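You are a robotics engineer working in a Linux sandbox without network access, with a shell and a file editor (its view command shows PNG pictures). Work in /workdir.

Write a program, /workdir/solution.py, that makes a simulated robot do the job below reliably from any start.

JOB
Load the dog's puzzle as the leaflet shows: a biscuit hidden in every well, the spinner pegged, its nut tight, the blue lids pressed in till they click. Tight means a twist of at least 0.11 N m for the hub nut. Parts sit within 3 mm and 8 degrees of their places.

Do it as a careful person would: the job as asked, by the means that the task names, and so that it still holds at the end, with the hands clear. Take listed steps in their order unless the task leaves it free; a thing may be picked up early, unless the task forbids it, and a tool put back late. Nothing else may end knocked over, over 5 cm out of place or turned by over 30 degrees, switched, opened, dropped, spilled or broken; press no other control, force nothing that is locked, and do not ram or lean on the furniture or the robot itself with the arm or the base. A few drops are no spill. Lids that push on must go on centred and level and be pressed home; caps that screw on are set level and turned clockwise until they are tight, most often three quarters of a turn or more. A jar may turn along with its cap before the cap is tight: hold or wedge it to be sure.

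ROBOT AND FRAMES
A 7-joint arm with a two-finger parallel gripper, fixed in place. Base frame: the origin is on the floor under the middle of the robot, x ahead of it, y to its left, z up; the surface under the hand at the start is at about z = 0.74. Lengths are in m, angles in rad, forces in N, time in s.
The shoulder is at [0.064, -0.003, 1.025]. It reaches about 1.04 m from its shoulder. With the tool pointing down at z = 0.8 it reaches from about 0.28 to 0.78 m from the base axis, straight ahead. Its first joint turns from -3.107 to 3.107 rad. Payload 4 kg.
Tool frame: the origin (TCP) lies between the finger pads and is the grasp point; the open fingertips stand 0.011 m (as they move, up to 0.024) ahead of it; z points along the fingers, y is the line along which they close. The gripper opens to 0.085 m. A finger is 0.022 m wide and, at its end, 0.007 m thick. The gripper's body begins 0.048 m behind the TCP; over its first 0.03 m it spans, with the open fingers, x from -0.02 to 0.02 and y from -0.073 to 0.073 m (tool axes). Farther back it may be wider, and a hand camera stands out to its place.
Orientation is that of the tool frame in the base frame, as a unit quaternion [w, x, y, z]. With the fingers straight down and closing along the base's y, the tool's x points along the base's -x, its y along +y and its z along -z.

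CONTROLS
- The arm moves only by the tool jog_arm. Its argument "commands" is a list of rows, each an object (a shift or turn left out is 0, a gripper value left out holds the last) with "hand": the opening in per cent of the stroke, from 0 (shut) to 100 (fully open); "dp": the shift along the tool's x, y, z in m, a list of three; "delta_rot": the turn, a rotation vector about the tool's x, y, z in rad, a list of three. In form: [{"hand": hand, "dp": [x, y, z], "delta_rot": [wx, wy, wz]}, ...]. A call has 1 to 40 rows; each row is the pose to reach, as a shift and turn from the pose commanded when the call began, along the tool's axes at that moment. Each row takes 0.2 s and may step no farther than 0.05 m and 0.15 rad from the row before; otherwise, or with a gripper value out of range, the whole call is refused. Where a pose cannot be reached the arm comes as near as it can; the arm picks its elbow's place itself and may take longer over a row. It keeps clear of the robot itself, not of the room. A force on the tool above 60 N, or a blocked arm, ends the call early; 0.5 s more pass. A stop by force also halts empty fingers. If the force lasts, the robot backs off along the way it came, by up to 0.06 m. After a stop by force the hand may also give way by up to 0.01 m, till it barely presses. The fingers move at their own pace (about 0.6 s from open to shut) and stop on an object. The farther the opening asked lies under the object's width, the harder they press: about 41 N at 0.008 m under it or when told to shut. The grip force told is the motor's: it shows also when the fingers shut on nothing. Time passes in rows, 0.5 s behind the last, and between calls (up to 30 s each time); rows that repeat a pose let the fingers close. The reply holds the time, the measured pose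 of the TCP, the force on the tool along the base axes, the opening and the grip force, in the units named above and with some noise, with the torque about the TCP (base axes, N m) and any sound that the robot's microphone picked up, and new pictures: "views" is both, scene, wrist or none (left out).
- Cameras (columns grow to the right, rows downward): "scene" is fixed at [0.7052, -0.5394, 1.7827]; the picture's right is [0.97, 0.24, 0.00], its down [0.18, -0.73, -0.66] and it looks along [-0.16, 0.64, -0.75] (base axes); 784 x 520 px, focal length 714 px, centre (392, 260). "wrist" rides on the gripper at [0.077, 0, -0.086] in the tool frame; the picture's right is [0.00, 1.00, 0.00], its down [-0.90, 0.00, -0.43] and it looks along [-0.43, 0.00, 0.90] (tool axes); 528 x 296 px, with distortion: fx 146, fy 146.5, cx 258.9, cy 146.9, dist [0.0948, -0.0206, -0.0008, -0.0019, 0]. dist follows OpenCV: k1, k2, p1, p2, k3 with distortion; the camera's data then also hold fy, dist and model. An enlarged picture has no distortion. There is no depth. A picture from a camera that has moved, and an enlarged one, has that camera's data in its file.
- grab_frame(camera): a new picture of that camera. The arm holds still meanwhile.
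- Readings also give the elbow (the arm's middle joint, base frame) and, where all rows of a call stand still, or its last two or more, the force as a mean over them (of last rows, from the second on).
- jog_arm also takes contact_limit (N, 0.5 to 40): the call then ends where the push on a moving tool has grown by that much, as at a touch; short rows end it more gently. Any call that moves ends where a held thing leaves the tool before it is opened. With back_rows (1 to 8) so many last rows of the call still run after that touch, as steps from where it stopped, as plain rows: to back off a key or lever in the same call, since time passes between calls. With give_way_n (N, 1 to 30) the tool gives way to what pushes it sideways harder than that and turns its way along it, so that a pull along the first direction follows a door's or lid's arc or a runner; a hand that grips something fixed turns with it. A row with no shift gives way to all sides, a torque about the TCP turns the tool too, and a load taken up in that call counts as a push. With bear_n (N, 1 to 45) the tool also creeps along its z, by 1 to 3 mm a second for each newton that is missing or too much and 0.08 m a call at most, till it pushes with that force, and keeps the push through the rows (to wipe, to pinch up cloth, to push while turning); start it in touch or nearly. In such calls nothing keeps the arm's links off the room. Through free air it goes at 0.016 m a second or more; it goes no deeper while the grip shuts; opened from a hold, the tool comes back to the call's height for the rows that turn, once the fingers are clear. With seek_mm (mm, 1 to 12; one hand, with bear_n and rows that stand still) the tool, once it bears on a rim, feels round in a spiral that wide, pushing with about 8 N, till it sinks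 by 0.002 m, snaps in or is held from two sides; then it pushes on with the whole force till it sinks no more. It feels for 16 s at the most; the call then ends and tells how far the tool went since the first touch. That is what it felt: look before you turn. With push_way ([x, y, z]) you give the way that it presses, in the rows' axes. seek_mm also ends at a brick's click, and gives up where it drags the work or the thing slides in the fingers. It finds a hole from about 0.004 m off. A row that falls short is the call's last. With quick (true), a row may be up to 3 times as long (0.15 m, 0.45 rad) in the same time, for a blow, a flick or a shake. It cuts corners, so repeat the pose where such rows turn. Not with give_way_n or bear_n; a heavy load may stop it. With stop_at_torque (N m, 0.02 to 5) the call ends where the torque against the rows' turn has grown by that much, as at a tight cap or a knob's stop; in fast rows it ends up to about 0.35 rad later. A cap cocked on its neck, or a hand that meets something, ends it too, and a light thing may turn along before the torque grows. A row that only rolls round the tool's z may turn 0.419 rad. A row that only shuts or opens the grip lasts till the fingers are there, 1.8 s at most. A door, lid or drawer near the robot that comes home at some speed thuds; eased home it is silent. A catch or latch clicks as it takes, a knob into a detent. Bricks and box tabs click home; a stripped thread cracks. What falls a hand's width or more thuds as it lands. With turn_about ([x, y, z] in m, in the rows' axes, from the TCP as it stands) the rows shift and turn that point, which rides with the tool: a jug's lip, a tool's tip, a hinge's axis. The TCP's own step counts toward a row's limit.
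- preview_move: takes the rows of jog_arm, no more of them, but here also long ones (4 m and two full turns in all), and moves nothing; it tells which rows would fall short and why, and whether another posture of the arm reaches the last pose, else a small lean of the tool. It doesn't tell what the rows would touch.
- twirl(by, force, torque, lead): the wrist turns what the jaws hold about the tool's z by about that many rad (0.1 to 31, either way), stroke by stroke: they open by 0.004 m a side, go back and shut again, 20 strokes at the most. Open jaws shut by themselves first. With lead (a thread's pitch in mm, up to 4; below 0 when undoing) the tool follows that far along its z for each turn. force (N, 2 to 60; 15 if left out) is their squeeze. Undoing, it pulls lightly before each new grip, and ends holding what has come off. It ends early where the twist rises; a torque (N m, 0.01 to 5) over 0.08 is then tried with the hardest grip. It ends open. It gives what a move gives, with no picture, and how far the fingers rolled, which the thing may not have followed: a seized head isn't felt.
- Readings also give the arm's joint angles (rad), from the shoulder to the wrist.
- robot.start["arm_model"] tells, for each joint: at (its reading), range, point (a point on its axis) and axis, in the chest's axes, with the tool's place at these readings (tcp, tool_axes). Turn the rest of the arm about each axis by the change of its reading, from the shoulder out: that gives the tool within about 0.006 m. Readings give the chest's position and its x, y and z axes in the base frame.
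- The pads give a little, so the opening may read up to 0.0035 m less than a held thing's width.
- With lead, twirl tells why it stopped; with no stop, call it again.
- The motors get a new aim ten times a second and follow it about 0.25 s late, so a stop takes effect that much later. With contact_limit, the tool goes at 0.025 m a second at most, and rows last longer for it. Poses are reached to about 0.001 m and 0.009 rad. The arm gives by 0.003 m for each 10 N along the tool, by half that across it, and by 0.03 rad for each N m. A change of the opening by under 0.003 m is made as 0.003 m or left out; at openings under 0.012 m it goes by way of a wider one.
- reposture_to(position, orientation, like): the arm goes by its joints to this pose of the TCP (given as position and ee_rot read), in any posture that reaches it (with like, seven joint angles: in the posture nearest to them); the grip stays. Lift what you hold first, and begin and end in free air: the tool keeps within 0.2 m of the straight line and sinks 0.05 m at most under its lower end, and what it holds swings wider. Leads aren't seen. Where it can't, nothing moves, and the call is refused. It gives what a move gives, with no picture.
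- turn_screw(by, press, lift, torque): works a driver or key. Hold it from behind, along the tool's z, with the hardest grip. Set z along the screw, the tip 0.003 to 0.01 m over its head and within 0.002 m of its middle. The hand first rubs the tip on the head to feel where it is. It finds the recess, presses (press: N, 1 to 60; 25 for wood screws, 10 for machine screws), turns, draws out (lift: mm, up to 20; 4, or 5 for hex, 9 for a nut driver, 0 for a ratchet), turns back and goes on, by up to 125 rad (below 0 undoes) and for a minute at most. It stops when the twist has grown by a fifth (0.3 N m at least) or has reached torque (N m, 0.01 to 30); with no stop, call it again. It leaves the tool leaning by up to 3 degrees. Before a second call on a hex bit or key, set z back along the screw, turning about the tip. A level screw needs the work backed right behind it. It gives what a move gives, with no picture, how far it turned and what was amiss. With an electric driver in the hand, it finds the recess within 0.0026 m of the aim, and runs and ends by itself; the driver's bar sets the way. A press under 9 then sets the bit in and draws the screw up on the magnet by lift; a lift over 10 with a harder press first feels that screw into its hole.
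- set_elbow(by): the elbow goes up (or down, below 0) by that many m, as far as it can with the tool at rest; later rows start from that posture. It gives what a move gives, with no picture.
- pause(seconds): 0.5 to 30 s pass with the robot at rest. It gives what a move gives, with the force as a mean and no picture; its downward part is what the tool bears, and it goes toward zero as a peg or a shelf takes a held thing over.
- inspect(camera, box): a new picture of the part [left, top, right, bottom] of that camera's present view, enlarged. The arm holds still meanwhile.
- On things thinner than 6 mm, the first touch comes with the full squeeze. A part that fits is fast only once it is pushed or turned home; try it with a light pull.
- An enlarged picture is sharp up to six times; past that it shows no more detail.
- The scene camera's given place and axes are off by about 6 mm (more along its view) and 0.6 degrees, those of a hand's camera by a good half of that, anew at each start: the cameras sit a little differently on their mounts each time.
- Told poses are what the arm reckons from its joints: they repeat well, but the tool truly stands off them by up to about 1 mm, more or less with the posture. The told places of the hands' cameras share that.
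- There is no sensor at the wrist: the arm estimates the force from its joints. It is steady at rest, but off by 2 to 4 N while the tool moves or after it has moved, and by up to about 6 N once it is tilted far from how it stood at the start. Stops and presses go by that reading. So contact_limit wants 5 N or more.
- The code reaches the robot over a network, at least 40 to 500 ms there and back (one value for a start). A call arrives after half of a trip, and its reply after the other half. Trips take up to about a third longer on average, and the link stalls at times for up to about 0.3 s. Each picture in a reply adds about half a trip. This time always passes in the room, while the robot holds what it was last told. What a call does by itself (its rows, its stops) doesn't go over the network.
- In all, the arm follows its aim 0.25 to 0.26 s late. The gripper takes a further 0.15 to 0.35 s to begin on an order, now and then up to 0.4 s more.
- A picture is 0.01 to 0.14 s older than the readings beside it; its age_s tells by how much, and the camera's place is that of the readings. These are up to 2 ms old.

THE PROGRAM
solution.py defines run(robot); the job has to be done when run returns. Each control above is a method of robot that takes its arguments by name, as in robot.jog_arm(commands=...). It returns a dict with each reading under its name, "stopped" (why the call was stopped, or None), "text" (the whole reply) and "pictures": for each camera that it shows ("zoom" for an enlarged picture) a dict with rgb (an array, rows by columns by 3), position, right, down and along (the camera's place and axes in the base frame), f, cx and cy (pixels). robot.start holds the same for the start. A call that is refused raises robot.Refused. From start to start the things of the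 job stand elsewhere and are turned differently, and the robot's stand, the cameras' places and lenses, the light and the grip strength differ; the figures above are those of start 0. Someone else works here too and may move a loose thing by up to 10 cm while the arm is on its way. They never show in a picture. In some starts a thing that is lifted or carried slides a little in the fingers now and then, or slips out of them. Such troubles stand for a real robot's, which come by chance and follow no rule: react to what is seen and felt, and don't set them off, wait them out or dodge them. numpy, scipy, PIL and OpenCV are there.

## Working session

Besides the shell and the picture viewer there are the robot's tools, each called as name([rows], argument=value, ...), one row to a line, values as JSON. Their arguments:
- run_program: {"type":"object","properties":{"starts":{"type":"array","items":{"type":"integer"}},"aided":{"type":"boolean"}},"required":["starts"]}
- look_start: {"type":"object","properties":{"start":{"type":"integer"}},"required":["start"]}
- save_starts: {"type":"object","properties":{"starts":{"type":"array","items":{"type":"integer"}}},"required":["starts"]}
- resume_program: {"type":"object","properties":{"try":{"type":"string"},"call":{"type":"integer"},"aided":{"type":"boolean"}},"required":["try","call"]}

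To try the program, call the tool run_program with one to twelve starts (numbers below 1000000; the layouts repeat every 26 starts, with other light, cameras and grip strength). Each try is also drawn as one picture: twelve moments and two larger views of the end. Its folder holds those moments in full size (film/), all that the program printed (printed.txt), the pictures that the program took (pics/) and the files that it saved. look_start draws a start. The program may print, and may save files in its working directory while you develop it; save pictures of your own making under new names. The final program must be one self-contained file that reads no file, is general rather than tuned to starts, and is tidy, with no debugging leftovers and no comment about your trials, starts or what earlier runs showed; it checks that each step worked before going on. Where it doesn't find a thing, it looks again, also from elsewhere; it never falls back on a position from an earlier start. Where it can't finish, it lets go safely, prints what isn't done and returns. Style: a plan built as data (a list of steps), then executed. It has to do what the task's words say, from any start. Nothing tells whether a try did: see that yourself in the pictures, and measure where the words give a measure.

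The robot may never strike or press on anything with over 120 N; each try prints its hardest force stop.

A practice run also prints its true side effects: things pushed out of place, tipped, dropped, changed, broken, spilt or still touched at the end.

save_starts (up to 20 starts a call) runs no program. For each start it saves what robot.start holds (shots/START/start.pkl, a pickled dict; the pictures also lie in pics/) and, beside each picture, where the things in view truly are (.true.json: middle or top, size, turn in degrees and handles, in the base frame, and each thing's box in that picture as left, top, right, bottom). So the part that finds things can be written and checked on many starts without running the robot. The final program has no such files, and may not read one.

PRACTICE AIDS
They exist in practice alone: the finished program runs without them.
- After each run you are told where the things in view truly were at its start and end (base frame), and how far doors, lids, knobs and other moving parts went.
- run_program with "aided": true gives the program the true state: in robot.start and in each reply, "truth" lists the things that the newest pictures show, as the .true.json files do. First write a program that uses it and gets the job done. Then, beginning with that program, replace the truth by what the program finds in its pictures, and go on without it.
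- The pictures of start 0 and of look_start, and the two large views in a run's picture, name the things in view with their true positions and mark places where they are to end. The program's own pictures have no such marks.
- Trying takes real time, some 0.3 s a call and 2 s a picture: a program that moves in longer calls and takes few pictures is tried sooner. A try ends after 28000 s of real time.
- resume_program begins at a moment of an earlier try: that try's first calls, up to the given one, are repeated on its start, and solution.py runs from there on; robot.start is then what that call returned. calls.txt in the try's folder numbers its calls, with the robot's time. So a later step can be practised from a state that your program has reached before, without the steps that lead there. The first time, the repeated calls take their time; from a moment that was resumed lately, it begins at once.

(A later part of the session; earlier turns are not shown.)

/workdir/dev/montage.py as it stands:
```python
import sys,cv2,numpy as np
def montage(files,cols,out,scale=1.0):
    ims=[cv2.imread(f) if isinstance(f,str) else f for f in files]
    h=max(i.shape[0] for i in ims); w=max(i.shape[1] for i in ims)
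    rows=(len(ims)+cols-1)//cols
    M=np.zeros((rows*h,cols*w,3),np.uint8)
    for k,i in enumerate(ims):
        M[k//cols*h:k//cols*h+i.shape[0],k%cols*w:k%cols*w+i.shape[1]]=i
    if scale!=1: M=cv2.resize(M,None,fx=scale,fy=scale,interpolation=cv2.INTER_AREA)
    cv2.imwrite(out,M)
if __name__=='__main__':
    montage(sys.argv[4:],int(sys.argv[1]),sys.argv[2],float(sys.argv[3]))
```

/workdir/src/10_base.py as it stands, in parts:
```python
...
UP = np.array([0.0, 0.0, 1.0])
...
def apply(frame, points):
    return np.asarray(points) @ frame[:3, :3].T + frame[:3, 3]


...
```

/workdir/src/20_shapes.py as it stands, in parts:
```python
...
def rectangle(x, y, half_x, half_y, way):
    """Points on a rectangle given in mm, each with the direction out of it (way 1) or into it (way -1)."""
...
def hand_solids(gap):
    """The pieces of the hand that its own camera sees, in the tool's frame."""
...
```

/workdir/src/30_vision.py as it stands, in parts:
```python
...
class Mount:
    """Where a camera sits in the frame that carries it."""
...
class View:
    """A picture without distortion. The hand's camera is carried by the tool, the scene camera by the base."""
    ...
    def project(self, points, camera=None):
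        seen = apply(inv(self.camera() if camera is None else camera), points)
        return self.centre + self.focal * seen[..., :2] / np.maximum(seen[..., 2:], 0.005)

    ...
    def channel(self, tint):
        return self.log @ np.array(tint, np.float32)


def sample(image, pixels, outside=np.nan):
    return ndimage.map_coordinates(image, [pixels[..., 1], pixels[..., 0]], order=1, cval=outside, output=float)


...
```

run_program(starts=[4,5,7,8,10,11,21,23,25], aided=true)

```text
start 4: the program ran to its end; ended at 77 s after 41 calls; force stops 0; side effects: none; picture: runs/010_start4/film.png
truly, at the start (base frame, m): dog puzzle board middle [0.591, 0.298, 0.774], turned -46.0 degrees; dog biscuit middle [0.644, 0.413, 0.747], turned 78.0 degrees; dog biscuit middle [0.202, 0.416, 0.747], turned -165.0 degrees; dog biscuit middle [0.419, 0.394, 0.752], turned -24.0 degrees; dog biscuit middle [0.406, 0.287, 0.747], turned 126.0 degrees; dog biscuit middle [0.316, 0.508, 0.747], turned -165.0 degrees; dog biscuit middle [0.515, 0.547, 0.747], turned 167.0 degrees; dog biscuit middle [0.295, 0.297, 0.747], turned -101.0 degrees; spinner lid middle [0.814, 0.16, 0.752], turned 142.0 degrees; lock peg middle [0.582, 0.031, 0.761], turned -24.0 degrees; square slider middle [0.701, 0.087, 0.755], turned -80.0 degrees; square slider middle [0.589, 0.109, 0.755], turned -40.0 degrees; hub nut middle [0.483, 0.129, 0.748], turned 111.0 degrees; pop lid middle [0.356, 0.267, 0.755], turned 50.0 degrees; pop lid middle [0.435, 0.164, 0.755], turned -48.0 degrees; pop lid middle [0.538, 0.157, 0.755], turned 156.0 degrees
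truly, at the end (base frame, m): dog puzzle board middle [0.591, 0.298, 0.774], turned -46.0 degrees; dog biscuit middle [0.644, 0.413, 0.747], turned 78.0 degrees; dog biscuit middle [0.202, 0.416, 0.747], turned -165.0 degrees; dog biscuit middle [0.419, 0.394, 0.752], turned -24.0 degrees; dog biscuit middle [0.406, 0.287, 0.747], turned 126.0 degrees; dog biscuit middle [0.316, 0.508, 0.747], turned -165.0 degrees; dog biscuit middle [0.515, 0.547, 0.747], turned 167.0 degrees; dog biscuit middle [0.295, 0.297, 0.747], turned -101.0 degrees; spinner lid middle [0.814, 0.16, 0.752], turned 142.0 degrees; lock peg middle [0.582, 0.031, 0.761], turned -24.0 degrees; square slider middle [0.701, 0.087, 0.755], turned -80.0 degrees; square slider middle [0.589, 0.109, 0.755], turned -40.0 degrees; hub nut middle [0.483, 0.129, 0.748], turned 111.0 degrees; pop lid middle [0.356, 0.267, 0.755], turned 50.0 degrees; pop lid middle [0.435, 0.164, 0.755], turned -48.0 degrees; pop lid middle [0.538, 0.157, 0.755], turned 156.0 degrees

start 5: the program ran to its end; ended at 78 s after 41 calls; force stops 0; side effects: none; picture: runs/010_start5/film.png
truly, at the start (base frame, m): dog puzzle board middle [0.512, 0.332, 0.774], turned -51.0 degrees; dog biscuit middle [0.352, 0.233, 0.747], turned -154.0 degrees; dog biscuit middle [0.438, 0.521, 0.747], turned 114.0 degrees; dog biscuit middle [0.169, 0.366, 0.747], turned 105.0 degrees; dog biscuit middle [0.237, 0.382, 0.753], turned -177.0 degrees; dog biscuit middle [0.222, 0.507, 0.747], turned -154.0 degrees; dog biscuit middle [0.391, 0.619, 0.747], turned 11.0 degrees; dog biscuit middle [0.445, 0.651, 0.747], turned -100.0 degrees; spinner lid middle [0.838, 0.197, 0.752], turned 125.0 degrees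; lock peg middle [0.615, -0.123, 0.761], turned -104.0 degrees; square slider middle [0.697, 0.132, 0.755], turned 110.0 degrees; square slider middle [0.674, -0.025, 0.755], turned 111.0 degrees; hub nut middle [0.778, 0.071, 0.748], turned 151.0 degrees; pop lid middle [0.381, 0.127, 0.755], turned 178.0 degrees; pop lid middle [0.52, 0.056, 0.755], turned 134.0 degrees; pop lid middle [0.49, 0.145, 0.755], turned -179.0 degrees
truly, at the end (base frame, m): dog puzzle board middle [0.512, 0.332, 0.774], turned -51.0 degrees; dog biscuit middle [0.352, 0.233, 0.747], turned -154.0 degrees; dog biscuit middle [0.438, 0.521, 0.747], turned 114.0 degrees; dog biscuit middle [0.169, 0.366, 0.747], turned 105.0 degrees; dog biscuit middle [0.237, 0.382, 0.753], turned -177.0 degrees; dog biscuit middle [0.222, 0.507, 0.747], turned -154.0 degrees; dog biscuit middle [0.391, 0.619, 0.747], turned 11.0 degrees; dog biscuit middle [0.445, 0.651, 0.747], turned -100.0 degrees; spinner lid middle [0.838, 0.197, 0.752], turned 125.0 degrees; lock peg middle [0.615, -0.123, 0.761], turned -104.0 degrees; square slider middle [0.697, 0.132, 0.755], turned 110.0 degrees; square slider middle [0.674, -0.025, 0.755], turned 111.0 degrees; hub nut middle [0.778, 0.071, 0.748], turned 151.0 degrees; pop lid middle [0.381, 0.127, 0.755], turned 178.0 degrees; pop lid middle [0.52, 0.056, 0.755], turned 134.0 degrees; pop lid middle [0.49, 0.145, 0.755], turned -179.0 degrees

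start 7: the program ran to its end; ended at 74 s after 41 calls; force stops 0; side effects: none; picture: runs/010_start7/film.png
truly, at the start (base frame, m): dog puzzle board middle [0.657, 0.093, 0.774], turned -82.0 degrees; dog biscuit middle [0.423, 0.405, 0.747], turned -125.0 degrees; dog biscuit middle [0.426, 0.349, 0.747], turned 138.0 degrees; dog biscuit middle [0.612, 0.305, 0.753], turned 51.0 degrees; dog biscuit middle [0.735, 0.388, 0.747], turned -112.0 degrees; dog biscuit middle [0.743, 0.318, 0.747], turned -143.0 degrees; dog biscuit middle [0.543, 0.442, 0.747], turned -159.0 degrees; dog biscuit middle [0.438, 0.235, 0.747], turned 169.0 degrees; spinner lid middle [0.705, -0.216, 0.752], turned 1.0 degrees; lock peg middle [0.499, -0.094, 0.761], turned 95.0 degrees; square slider middle [0.481, 0.011, 0.755], turned -127.0 degrees; square slider middle [0.457, -0.147, 0.755], turned 161.0 degrees; hub nut middle [0.523, 0.136, 0.748], turned 14.0 degrees; pop lid middle [0.505, 0.23, 0.755], turned -177.0 degrees; pop lid middle [0.455, 0.128, 0.755], turned 153.0 degrees; pop lid middle [0.801, -0.103, 0.755], turned 110.0 degrees
truly, at the end (base frame, m): dog puzzle board middle [0.657, 0.093, 0.774], turned -82.0 degrees; dog biscuit middle [0.423, 0.405, 0.747], turned -125.0 degrees; dog biscuit middle [0.426, 0.349, 0.747], turned 138.0 degrees; dog biscuit middle [0.612, 0.305, 0.753], turned 51.0 degrees; dog biscuit middle [0.735, 0.388, 0.747], turned -112.0 degrees; dog biscuit middle [0.743, 0.318, 0.747], turned -143.0 degrees; dog biscuit middle [0.543, 0.442, 0.747], turned -159.0 degrees; dog biscuit middle [0.438, 0.235, 0.747], turned 169.0 degrees; spinner lid middle [0.705, -0.216, 0.752], turned 1.0 degrees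; lock peg middle [0.499, -0.094, 0.761], turned 95.0 degrees; square slider middle [0.481, 0.011, 0.755], turned -127.0 degrees; square slider middle [0.457, -0.147, 0.755], turned 161.0 degrees; hub nut middle [0.523, 0.136, 0.748], turned 14.0 degrees; pop lid middle [0.505, 0.23, 0.755], turned -177.0 degrees; pop lid middle [0.455, 0.128, 0.755], turned 153.0 degrees; pop lid middle [0.801, -0.103, 0.755], turned 110.0 degrees

start 8: the program ran to its end; ended at 65 s after 41 calls; force stops 0; side effects: none; picture: runs/010_start8/film.png
truly, at the start (base frame, m): dog puzzle board middle [0.461, 0.363, 0.774], turned -41.0 degrees; dog biscuit middle [0.375, 0.577, 0.747], turned 46.0 degrees; dog biscuit middle [0.264, 0.321, 0.747], turned -166.0 degrees; dog biscuit middle [0.21, 0.342, 0.747], turned 73.0 degrees; dog biscuit middle [0.046, 0.47, 0.747], turned 56.0 degrees; dog biscuit middle [0.256, 0.443, 0.752], turned -177.0 degrees; dog biscuit middle [0.238, 0.649, 0.747], turned 13.0 degrees; dog biscuit middle [0.188, 0.405, 0.753], turned -149.0 degrees; spinner lid middle [0.711, 0.203, 0.752], turned -135.0 degrees; lock peg middle [0.5, 0.092, 0.761], turned 138.0 degrees; square slider middle [0.559, 0.069, 0.755], turned 130.0 degrees; square slider middle [0.538, -0.009, 0.755], turned 36.0 degrees; hub nut middle [0.339, 0.166, 0.748], turned -150.0 degrees; pop lid middle [0.266, 0.242, 0.755], turned -125.0 degrees; pop lid middle [0.419, 0.218, 0.755], turned -51.0 degrees; pop lid middle [0.451, 0.141, 0.755], turned -142.0 degrees
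truly, at the end (base frame, m): dog puzzle board middle [0.461, 0.363, 0.774], turned -41.0 degrees; dog biscuit middle [0.375, 0.577, 0.747], turned 46.0 degrees; dog biscuit middle [0.264, 0.321, 0.747], turned -166.0 degrees; dog biscuit middle [0.21, 0.342, 0.747], turned 73.0 degrees; dog biscuit middle [0.046, 0.47, 0.747], turned 56.0 degrees; dog biscuit middle [0.256, 0.443, 0.752], turned -177.0 degrees; dog biscuit middle [0.238, 0.649, 0.747], turned 13.0 degrees; dog biscuit middle [0.188, 0.405, 0.753], turned -149.0 degrees; spinner lid middle [0.711, 0.203, 0.752], turned -135.0 degrees; lock peg middle [0.5, 0.092, 0.761], turned 138.0 degrees; square slider middle [0.559, 0.069, 0.755], turned 130.0 degrees; square slider middle [0.538, -0.009, 0.755], turned 36.0 degrees; hub nut middle [0.339, 0.166, 0.748], turned -150.0 degrees; pop lid middle [0.266, 0.242, 0.755], turned -125.0 degrees; pop lid middle [0.419, 0.218, 0.755], turned -51.0 degrees; pop lid middle [0.451, 0.141, 0.755], turned -142.0 degrees

start 10: the program ran to its end; ended at 66 s after 41 calls; force stops 0; side effects: none; picture: runs/010_start10/film.png
truly, at the start (base frame, m): dog puzzle board middle [0.504, 0.271, 0.774], turned -43.0 degrees; dog biscuit middle [0.36, 0.391, 0.752], turned -139.0 degrees; dog biscuit middle [0.239, 0.51, 0.747], turned -161.0 degrees; dog biscuit middle [0.251, 0.279, 0.747], turned 31.0 degrees; dog biscuit middle [0.483, 0.511, 0.747], turned -55.0 degrees; dog biscuit middle [0.37, 0.583, 0.747], turned -46.0 degrees; dog biscuit middle [0.401, 0.459, 0.753], turned -39.0 degrees; dog biscuit middle [0.149, 0.395, 0.747], turned -163.0 degrees; spinner lid middle [0.783, 0.164, 0.752], turned -7.0 degrees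; lock peg middle [0.581, -0.042, 0.761], turned -6.0 degrees; square slider middle [0.41, 0.162, 0.755], turned -126.0 degrees; square slider middle [0.677, -0.033, 0.755], turned -140.0 degrees; hub nut middle [0.467, 0.056, 0.748], turned -140.0 degrees; pop lid middle [0.634, 0.133, 0.755], turned 26.0 degrees; pop lid middle [0.342, 0.205, 0.755], turned -56.0 degrees; pop lid middle [0.595, 0.056, 0.755], turned -87.0 degrees
truly, at the end (base frame, m): dog puzzle board middle [0.504, 0.271, 0.774], turned -43.0 degrees; dog biscuit middle [0.36, 0.391, 0.752], turned -139.0 degrees; dog biscuit middle [0.239, 0.51, 0.747], turned -161.0 degrees; dog biscuit middle [0.251, 0.279, 0.747], turned 31.0 degrees; dog biscuit middle [0.483, 0.511, 0.747], turned -55.0 degrees; dog biscuit middle [0.37, 0.583, 0.747], turned -46.0 degrees; dog biscuit middle [0.401, 0.459, 0.753], turned -39.0 degrees; dog biscuit middle [0.149, 0.395, 0.747], turned -163.0 degrees; spinner lid middle [0.783, 0.164, 0.752], turned -7.0 degrees; lock peg middle [0.581, -0.042, 0.761], turned -6.0 degrees; square slider middle [0.41, 0.162, 0.755], turned -126.0 degrees; square slider middle [0.677, -0.033, 0.755], turned -140.0 degrees; hub nut middle [0.467, 0.056, 0.748], turned -140.0 degrees; pop lid middle [0.634, 0.133, 0.755], turned 26.0 degrees; pop lid middle [0.342, 0.205, 0.755], turned -56.0 degrees; pop lid middle [0.595, 0.056, 0.755], turned -87.0 degrees

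start 11: the program ran to its end; ended at 59 s after 41 calls; force stops 0; side effects: none; picture: runs/010_start11/film.png
truly, at the start (base frame, m): dog puzzle board middle [0.254, -0.597, 0.774], turned -131.0 degrees; dog biscuit middle [0.307, -0.227, 0.747], turned -80.0 degrees; dog biscuit middle [0.311, -0.373, 0.747], turned -114.0 degrees; dog biscuit middle [0.43, -0.218, 0.747], turned -59.0 degrees; dog biscuit middle [0.232, -0.382, 0.747], turned 64.0 degrees; dog biscuit middle [0.527, -0.361, 0.752], turned -83.0 degrees; dog biscuit middle [0.162, -0.357, 0.747], turned -170.0 degrees; dog biscuit middle [0.279, -0.295, 0.751], turned 68.0 degrees; spinner lid middle [0.102, -0.788, 0.752], turned -154.0 degrees; lock peg middle [0.019, -0.575, 0.761], turned -72.0 degrees; square slider middle [-0.021, -0.615, 0.755], turned 148.0 degrees; square slider middle [0.041, -0.501, 0.755], turned 11.0 degrees; hub nut middle [0.179, -0.483, 0.748], turned -31.0 degrees; pop lid middle [0.121, -0.41, 0.755], turned 16.0 degrees; pop lid middle [-0.044, -0.68, 0.755], turned 46.0 degrees; pop lid middle [0.104, -0.557, 0.755], turned 80.0 degrees
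truly, at the end (base frame, m): dog puzzle board middle [0.254, -0.597, 0.774], turned -131.0 degrees; dog biscuit middle [0.307, -0.227, 0.747], turned -80.0 degrees; dog biscuit middle [0.311, -0.373, 0.747], turned -114.0 degrees; dog biscuit middle [0.43, -0.218, 0.747], turned -59.0 degrees; dog biscuit middle [0.232, -0.382, 0.747], turned 64.0 degrees; dog biscuit middle [0.527, -0.361, 0.752], turned -83.0 degrees; dog biscuit middle [0.162, -0.357, 0.747], turned -170.0 degrees; dog biscuit middle [0.279, -0.295, 0.751], turned 68.0 degrees; spinner lid middle [0.102, -0.788, 0.752], turned -154.0 degrees; lock peg middle [0.019, -0.575, 0.761], turned -72.0 degrees; square slider middle [-0.021, -0.615, 0.755], turned 148.0 degrees; square slider middle [0.041, -0.501, 0.755], turned 11.0 degrees; hub nut middle [0.179, -0.483, 0.748], turned -31.0 degrees; pop lid middle [0.121, -0.41, 0.755], turned 16.0 degrees; pop lid middle [-0.044, -0.68, 0.755], turned 46.0 degrees; pop lid middle [0.104, -0.557, 0.755], turned 80.0 degrees

start 21: the program ran to its end; ended at 58 s after 41 calls; force stops 0; side effects: none; picture: runs/010_start21/film.png
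truly, at the start (base frame, m): dog puzzle board middle [0.634, -0.081, 0.774], turned -94.0 degrees; dog biscuit middle [0.811, 0.208, 0.747], turned -4.0 degrees; dog biscuit middle [0.5, 0.122, 0.753], turned -153.0 degrees; dog biscuit middle [0.462, 0.18, 0.753], turned 138.0 degrees; dog biscuit middle [0.398, -0.163, 0.747], turned -153.0 degrees; dog biscuit middle [0.507, -0.043, 0.747], turned -23.0 degrees; dog biscuit middle [0.483, 0.238, 0.747], turned -9.0 degrees; dog biscuit middle [0.652, 0.222, 0.753], turned 55.0 degrees; spinner lid middle [0.567, -0.333, 0.752], turned 71.0 degrees; lock peg middle [0.552, -0.454, 0.761], turned 46.0 degrees; square slider middle [0.457, -0.217, 0.755], turned 58.0 degrees; square slider middle [0.684, -0.397, 0.755], turned -58.0 degrees; hub nut middle [0.454, -0.385, 0.748], turned 77.0 degrees; pop lid middle [0.485, -0.123, 0.755], turned -174.0 degrees; pop lid middle [0.68, -0.308, 0.755], turned -107.0 degrees; pop lid middle [0.407, 0.085, 0.755], turned -28.0 degrees
truly, at the end (base frame, m): dog puzzle board middle [0.634, -0.081, 0.774], turned -94.0 degrees; dog biscuit middle [0.811, 0.208, 0.747], turned -4.0 degrees; dog biscuit middle [0.5, 0.122, 0.753], turned -153.0 degrees; dog biscuit middle [0.462, 0.18, 0.753], turned 138.0 degrees; dog biscuit middle [0.398, -0.163, 0.747], turned -153.0 degrees; dog biscuit middle [0.507, -0.043, 0.747], turned -23.0 degrees; dog biscuit middle [0.483, 0.238, 0.747], turned -9.0 degrees; dog biscuit middle [0.652, 0.222, 0.753], turned 55.0 degrees; spinner lid middle [0.567, -0.333, 0.752], turned 71.0 degrees; lock peg middle [0.552, -0.454, 0.761], turned 46.0 degrees; square slider middle [0.457, -0.217, 0.755], turned 58.0 degrees; square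 slider middle [0.684, -0.397, 0.755], turned -58.0 degrees; hub nut middle [0.454, -0.385, 0.748], turned 77.0 degrees; pop lid middle [0.485, -0.123, 0.755], turned -174.0 degrees; pop lid middle [0.68, -0.308, 0.755], turned -107.0 degrees; pop lid middle [0.407, 0.085, 0.755], turned -28.0 degrees

start 23: the program ran to its end; ended at 63 s after 41 calls; force stops 0; side effects: none; picture: runs/010_start23/film.png
truly, at the start (base frame, m): dog puzzle board middle [0.55, 0.442, 0.774], turned -38.0 degrees; dog biscuit middle [0.19, 0.474, 0.747], turned 32.0 degrees; dog biscuit middle [0.383, 0.264, 0.747], turned -90.0 degrees; dog biscuit middle [0.319, 0.415, 0.747], turned -96.0 degrees; dog biscuit middle [0.413, 0.584, 0.753], turned -117.0 degrees; dog biscuit middle [0.485, 0.657, 0.747], turned -35.0 degrees; dog biscuit middle [0.247, 0.496, 0.753], turned -60.0 degrees; dog biscuit middle [0.289, 0.474, 0.753], turned -49.0 degrees; spinner lid middle [0.71, 0.261, 0.752], turned -35.0 degrees; lock peg middle [0.539, 0.221, 0.761], turned 28.0 degrees; square slider middle [0.419, 0.335, 0.755], turned 172.0 degrees; square slider middle [0.475, 0.252, 0.755], turned -165.0 degrees; hub nut middle [0.686, 0.091, 0.748], turned -70.0 degrees; pop lid middle [0.265, 0.39, 0.755], turned 59.0 degrees; pop lid middle [0.384, 0.401, 0.755], turned -125.0 degrees; pop lid middle [0.813, 0.198, 0.755], turned 77.0 degrees
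truly, at the end (base frame, m): dog puzzle board middle [0.55, 0.442, 0.774], turned -38.0 degrees; dog biscuit middle [0.19, 0.474, 0.747], turned 32.0 degrees; dog biscuit middle [0.383, 0.264, 0.747], turned -90.0 degrees; dog biscuit middle [0.319, 0.415, 0.747], turned -96.0 degrees; dog biscuit middle [0.413, 0.584, 0.753], turned -117.0 degrees; dog biscuit middle [0.485, 0.657, 0.747], turned -35.0 degrees; dog biscuit middle [0.247, 0.496, 0.753], turned -60.0 degrees; dog biscuit middle [0.289, 0.474, 0.753], turned -49.0 degrees; spinner lid middle [0.71, 0.261, 0.752], turned -35.0 degrees; lock peg middle [0.539, 0.221, 0.761], turned 28.0 degrees; square slider middle [0.419, 0.335, 0.755], turned 172.0 degrees; square slider middle [0.475, 0.252, 0.755], turned -165.0 degrees; hub nut middle [0.686, 0.091, 0.748], turned -70.0 degrees; pop lid middle [0.265, 0.39, 0.755], turned 59.0 degrees; pop lid middle [0.384, 0.401, 0.755], turned -125.0 degrees; pop lid middle [0.813, 0.198, 0.755], turned 77.0 degrees

start 25: the program ran to its end; ended at 73 s after 41 calls; force stops 0; side effects: none; picture: runs/010_start25/film.png
truly, at the start (base frame, m): dog puzzle board middle [0.47, 0.502, 0.774], turned -48.0 degrees; dog biscuit middle [0.156, 0.554, 0.747], turned -123.0 degrees; dog biscuit middle [0.331, 0.783, 0.751], turned -146.0 degrees; dog biscuit middle [0.159, 0.703, 0.747], turned -155.0 degrees; dog biscuit middle [0.339, 0.866, 0.747], turned -35.0 degrees; dog biscuit middle [0.325, 0.733, 0.753], turned -47.0 degrees; dog biscuit middle [0.073, 0.609, 0.747], turned -175.0 degrees; dog biscuit middle [0.213, 0.602, 0.753], turned -147.0 degrees; spinner lid middle [0.709, 0.39, 0.752], turned 116.0 degrees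; lock peg middle [0.477, 0.215, 0.761], turned -101.0 degrees; square slider middle [0.393, 0.359, 0.755], turned -76.0 degrees; square slider middle [0.565, 0.181, 0.755], turned -153.0 degrees; hub nut middle [0.552, 0.318, 0.748], turned -146.0 degrees; pop lid middle [0.329, 0.433, 0.755], turned 178.0 degrees; pop lid middle [0.224, 0.493, 0.755], turned -92.0 degrees; pop lid middle [0.598, 0.271, 0.755], turned -97.0 degrees
truly, at the end (base frame, m): dog puzzle board middle [0.47, 0.502, 0.774], turned -48.0 degrees; dog biscuit middle [0.156, 0.554, 0.747], turned -123.0 degrees; dog biscuit middle [0.331, 0.783, 0.751], turned -146.0 degrees; dog biscuit middle [0.159, 0.703, 0.747], turned -155.0 degrees; dog biscuit middle [0.339, 0.866, 0.747], turned -35.0 degrees; dog biscuit middle [0.325, 0.733, 0.753], turned -47.0 degrees; dog biscuit middle [0.073, 0.609, 0.747], turned -175.0 degrees; dog biscuit middle [0.213, 0.602, 0.753], turned -147.0 degrees; spinner lid middle [0.709, 0.39, 0.752], turned 116.0 degrees; lock peg middle [0.477, 0.215, 0.761], turned -101.0 degrees; square slider middle [0.393, 0.359, 0.755], turned -76.0 degrees; square slider middle [0.565, 0.181, 0.755], turned -153.0 degrees; hub nut middle [0.552, 0.318, 0.748], turned -146.0 degrees; pop lid middle [0.329, 0.433, 0.755], turned 178.0 degrees; pop lid middle [0.224, 0.493, 0.755], turned -92.0 degrees; pop lid middle [0.598, 0.271, 0.755], turned -97.0 degrees
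```

```bash
cd /workdir && for s in 4 5 7 8 10 11 21 23 25; do grep -h '^board\|^swing' runs/010_start$s/printed.txt; done
cat > dev/lib.py <<'EOF'
import pickle,json,time,glob,sys,os
exec(''.join(open(p).read() for p in sorted(glob.glob('/workdir/src/*.py'))))
sys.path.insert(0,'/workdir/dev')
from montage import montage
np.set_printoptions(precision=4,suppress=True,linewidth=220)
SURVEYS={int(p.split('start')[-1]):p for p in sorted(glob.glob('/workdir/runs/009_*')+glob.glob('/workdir/runs/010_*'))}
def unpack(l,mount):
    return View(dict(rgb=cv2.imdecode(l['jpg'],1),f=l['f'],cx=l['c'][0],cy=l['c'][1]),mount,l['carrier'],[apply(l['carrier'],s) for s in hand_solids(l['gap'])])
def survey(i):
    d=pickle.load(open(SURVEYS[i]+'/log.pkl','rb')); m=Mount(d['mount'])
    V={}
    for l in d['log']: V.setdefault(l['tag'],[]).append(unpack(l,m))
    return d['board'],V
def truth(i): return json.load(open(f'/workdir/shots/{i}/pics/000_scene.true.json'))['things']
def bgr(v): return np.ascontiguousarray(v.rgb[...,::-1])
EOF
cd dev && python - <<'EOF'
exec(open('lib.py').read())
b,V=survey(10)
ims=[bgr(v) for v in V['wide']+V['tile']+V['cal']]
montage(ims[:3]+[ims[15]]+ims[3:15],4,'/workdir/tmp/m.png',0.95)
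print([v.focal for v in V['wide']+V['tile']+V['cal']])
EOF
```

```text
swing [ 0.517  0.394  0.021  1.281 -0.01   1.466 -2.489] [ 0.5068  0.3958  0.      1.2826 -0.      1.4632 -2.5   ] None
board [0.5905 0.2984 0.774 ] [ 0.0026  0.0021 -0.8   ] [0.9671 0.9801 0.9945 0.9876 0.9665 0.9444] [ 0.0032  0.004  -0.0009]
swing [ 0.632  0.342  0.024  1.36  -0.009  1.435 -2.487] [ 0.6193  0.3471  0.      1.3552 -0.      1.4393 -2.5   ] None
board [0.5118 0.3319 0.7734] [ 0.001   0.0022 -0.8977] [0.9875 0.9983 0.9893 0.9984 0.9481 0.9615] [ 0.0049  0.0003 -0.0073]
swing [ 0.182  0.452  0.028  1.192 -0.01   1.499 -2.489] [ 0.1672  0.4515  0.      1.1962 -0.      1.4939 -2.5   ] None
board [0.6575 0.0922 0.7741] [ 0.0046 -0.0009 -1.4357] [0.9815 1.     0.9771 0.9875 0.9182 0.9454] [ 0.003  -0.0007 -0.0026]
swing [ 0.705  0.274 -0.035  1.457  0.01   1.41   2.4  ] [ 0.7337  0.2734  0.      1.4593 -0.      1.4089  2.402 ] None
board [0.4609 0.3629 0.7741] [ 0.0017 -0.002  -0.709 ] [0.9828 1.     0.9935 0.9954 0.9383 0.9627] [0.0027 0.0017 0.0025]
swing [ 0.513  0.183 -0.03   1.578  0.007  1.381  2.496] [ 0.5406  0.1827  0.      1.5779 -0.      1.381   2.5   ] None
board [0.5042 0.2724 0.7742] [ 0.0033  0.0026 -0.7462] [0.9624 0.975  0.9944 0.9922 0.9745 0.9574] [0.0025 0.0026 0.0035]
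swing [-1.241  0.457  0.052  1.187 -0.024  1.497 -1.63 ] [-1.2666  0.4592  0.      1.1839 -0.      1.4985 -1.648 ] None
board [ 0.2535 -0.5975  0.7738] [-0.0018 -0.001  -2.2881] [0.9834 0.9967 0.9947 0.9891 0.9751 0.968 ] [-0.0002 -0.0018  0.0037]
swing [-0.143  0.347 -0.033  1.358  0.012  1.436  2.494] [-0.1171  0.3441  0.      1.3596 -0.      1.4379  2.5   ] None
board [ 0.6337 -0.0819  0.7728] [ 0.0026 -0.0005 -1.6357] [0.9646 1.     0.9783 0.9909 0.9156 0.9487] [ 0.0003 -0.0051  0.0041]
swing [ 0.756  0.459  0.028  1.183 -0.012  1.499  2.464] [ 0.7426  0.4592  0.      1.1839 -0.      1.4985  2.45  ] None
board [0.5496 0.4405 0.7741] [-0.0007  0.003  -0.6659] [0.9752 0.9982 0.9889 0.9861 0.9097 0.9563] [ 0.0024 -0.0011 -0.0014]
swing [ 0.855  0.461 -0.012  1.183  0.005  1.499  1.906] [ 0.8636  0.4592  0.      1.1839 -0.      1.4985  1.911 ] None
board [0.4694 0.5023 0.7735] [ 0.001   0.0008 -0.8371] [0.9827 0.9878 0.9901 0.9969 0.9751 0.9768] [0.0041 0.001  0.0029]
[150.2, 150.2, 150.2, 428.5, 436.4, 432.6, 444.9, 428.5, 436.4, 432.6, 444.9, 428.5, 436.4, 432.6, 444.9, 350.6, 215.1, 277.5, 245.4, 209.9, 252.3]
```

View /workdir/tmp/m.png

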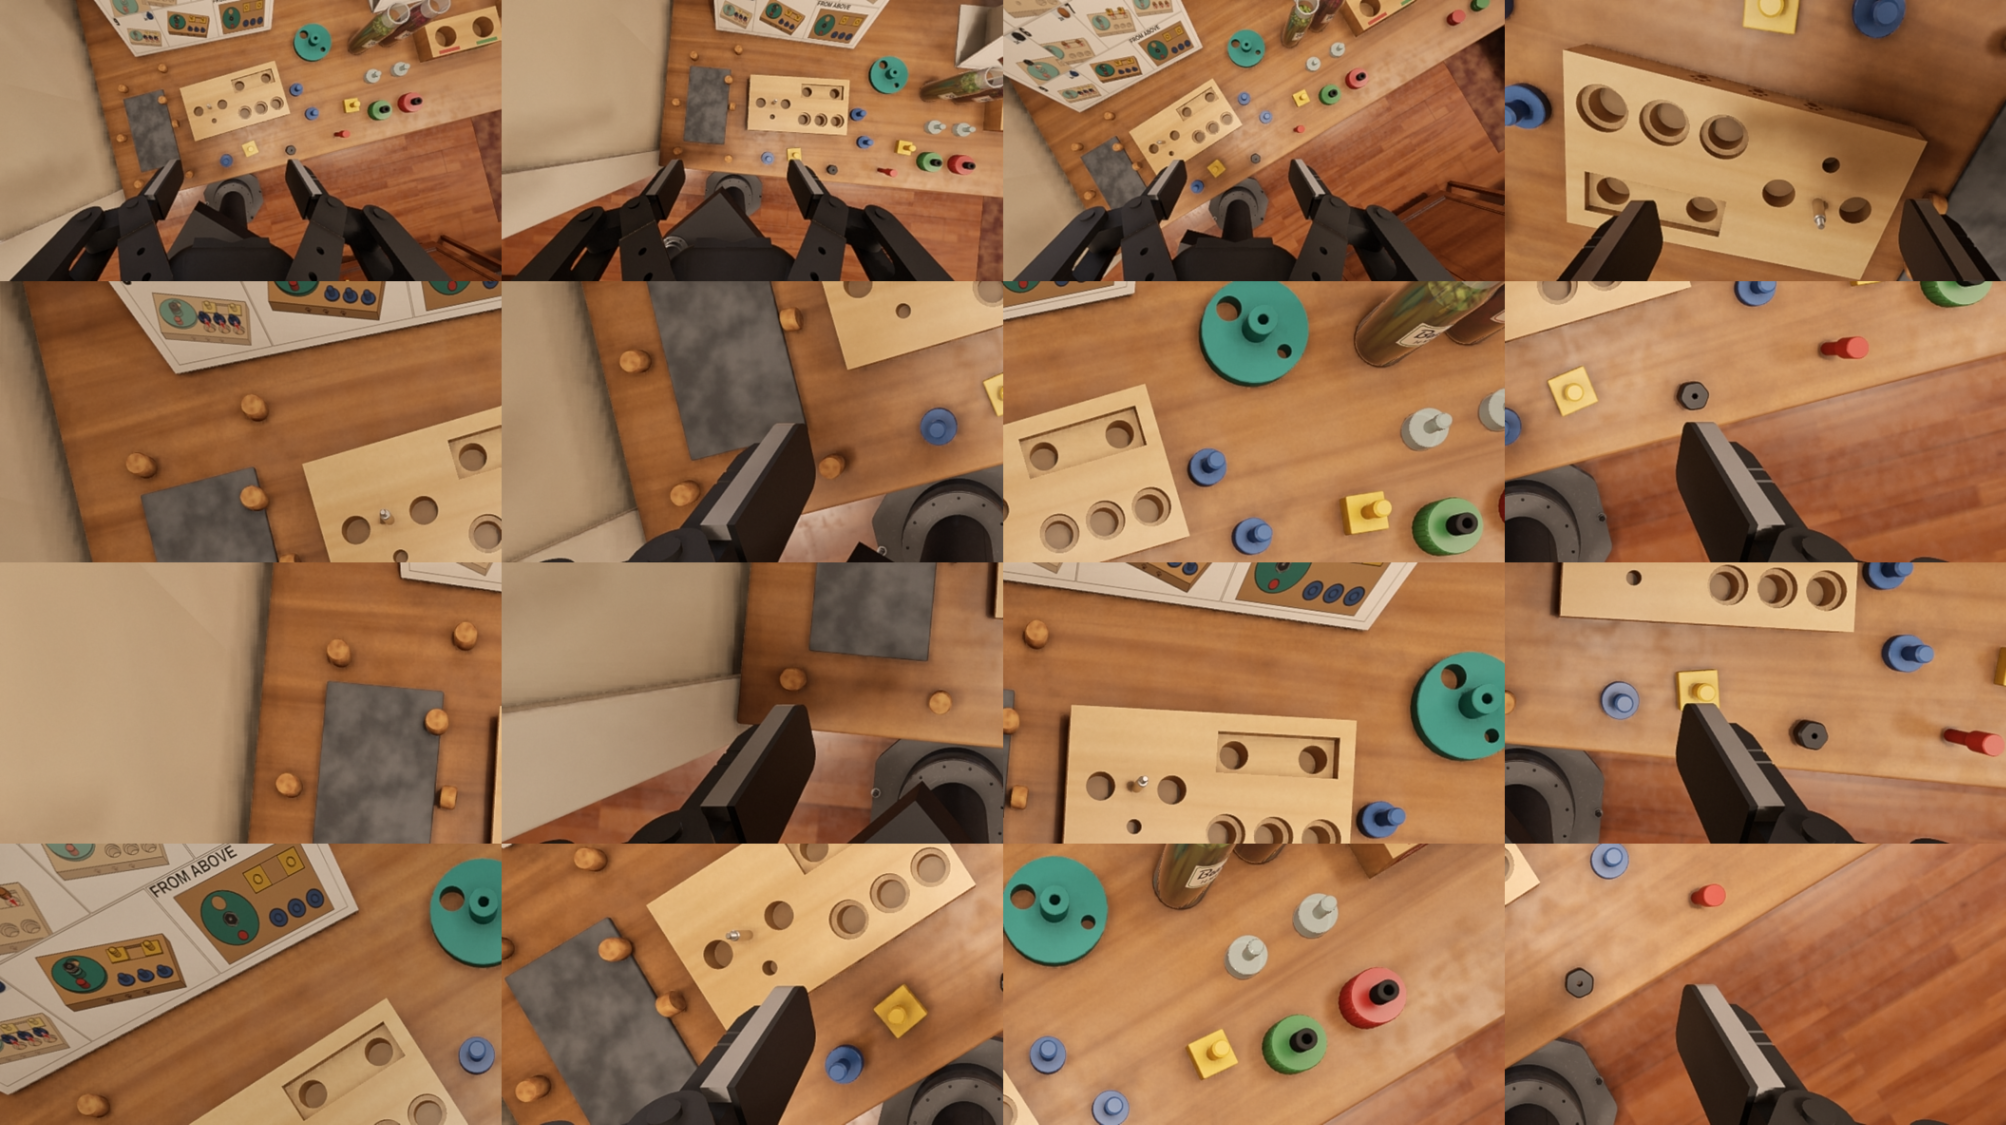

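```bash
cd /workdir/dev && python - <<'EOF'
exec(open('lib.py').read())
ims=[]
for i in (7,10,23,25,21):
    b,V=survey(i)
    v=V['wide'][1]
    ring=apply(b,rectangle(0,0,165,100,1)[:,:3])-UP*0.033
    px=v.project(ring)
    ch=v.channel((1,0,-1)); br=v.channel((0.33,0.34,0.33)); hue=v.channel((1,-2,1))
    c0=np.nanmedian(sample(ch,px)); b0=np.nanmedian(sample(br,px)); h0=np.nanmedian(sample(hue,px))
    print(i,c0,b0,h0)
    cm=lambda x,lo,hi: cv2.applyColorMap(np.clip((x-lo)/(hi-lo)*255,0,255).astype(np.uint8),cv2.COLORMAP_JET)
    ims+=[bgr(v),cm(ch-c0,-0.8,0.4),cm(br-b0,-0.8,0.8),cm(v.channel((1,-1,0))-np.nanmedian(sample(v.channel((1,-1,0)),px)),-0.4,0.2)]
montage(ims,4,'/workdir/tmp/m.png',0.93)
EOF
```

```text
7 0.5533347578272874 4.9333274140127115 -0.013042315540261525
10 0.6148298596531014 4.987016698826649 -0.02611144301655402
23 0.5183229168687189 5.241148396185563 -0.06108587890476524
25 0.5978662553006764 5.06786077253788 -0.03554060529507315
21 0.5009195316297552 4.906828702724014 -0.0560901083881026
```

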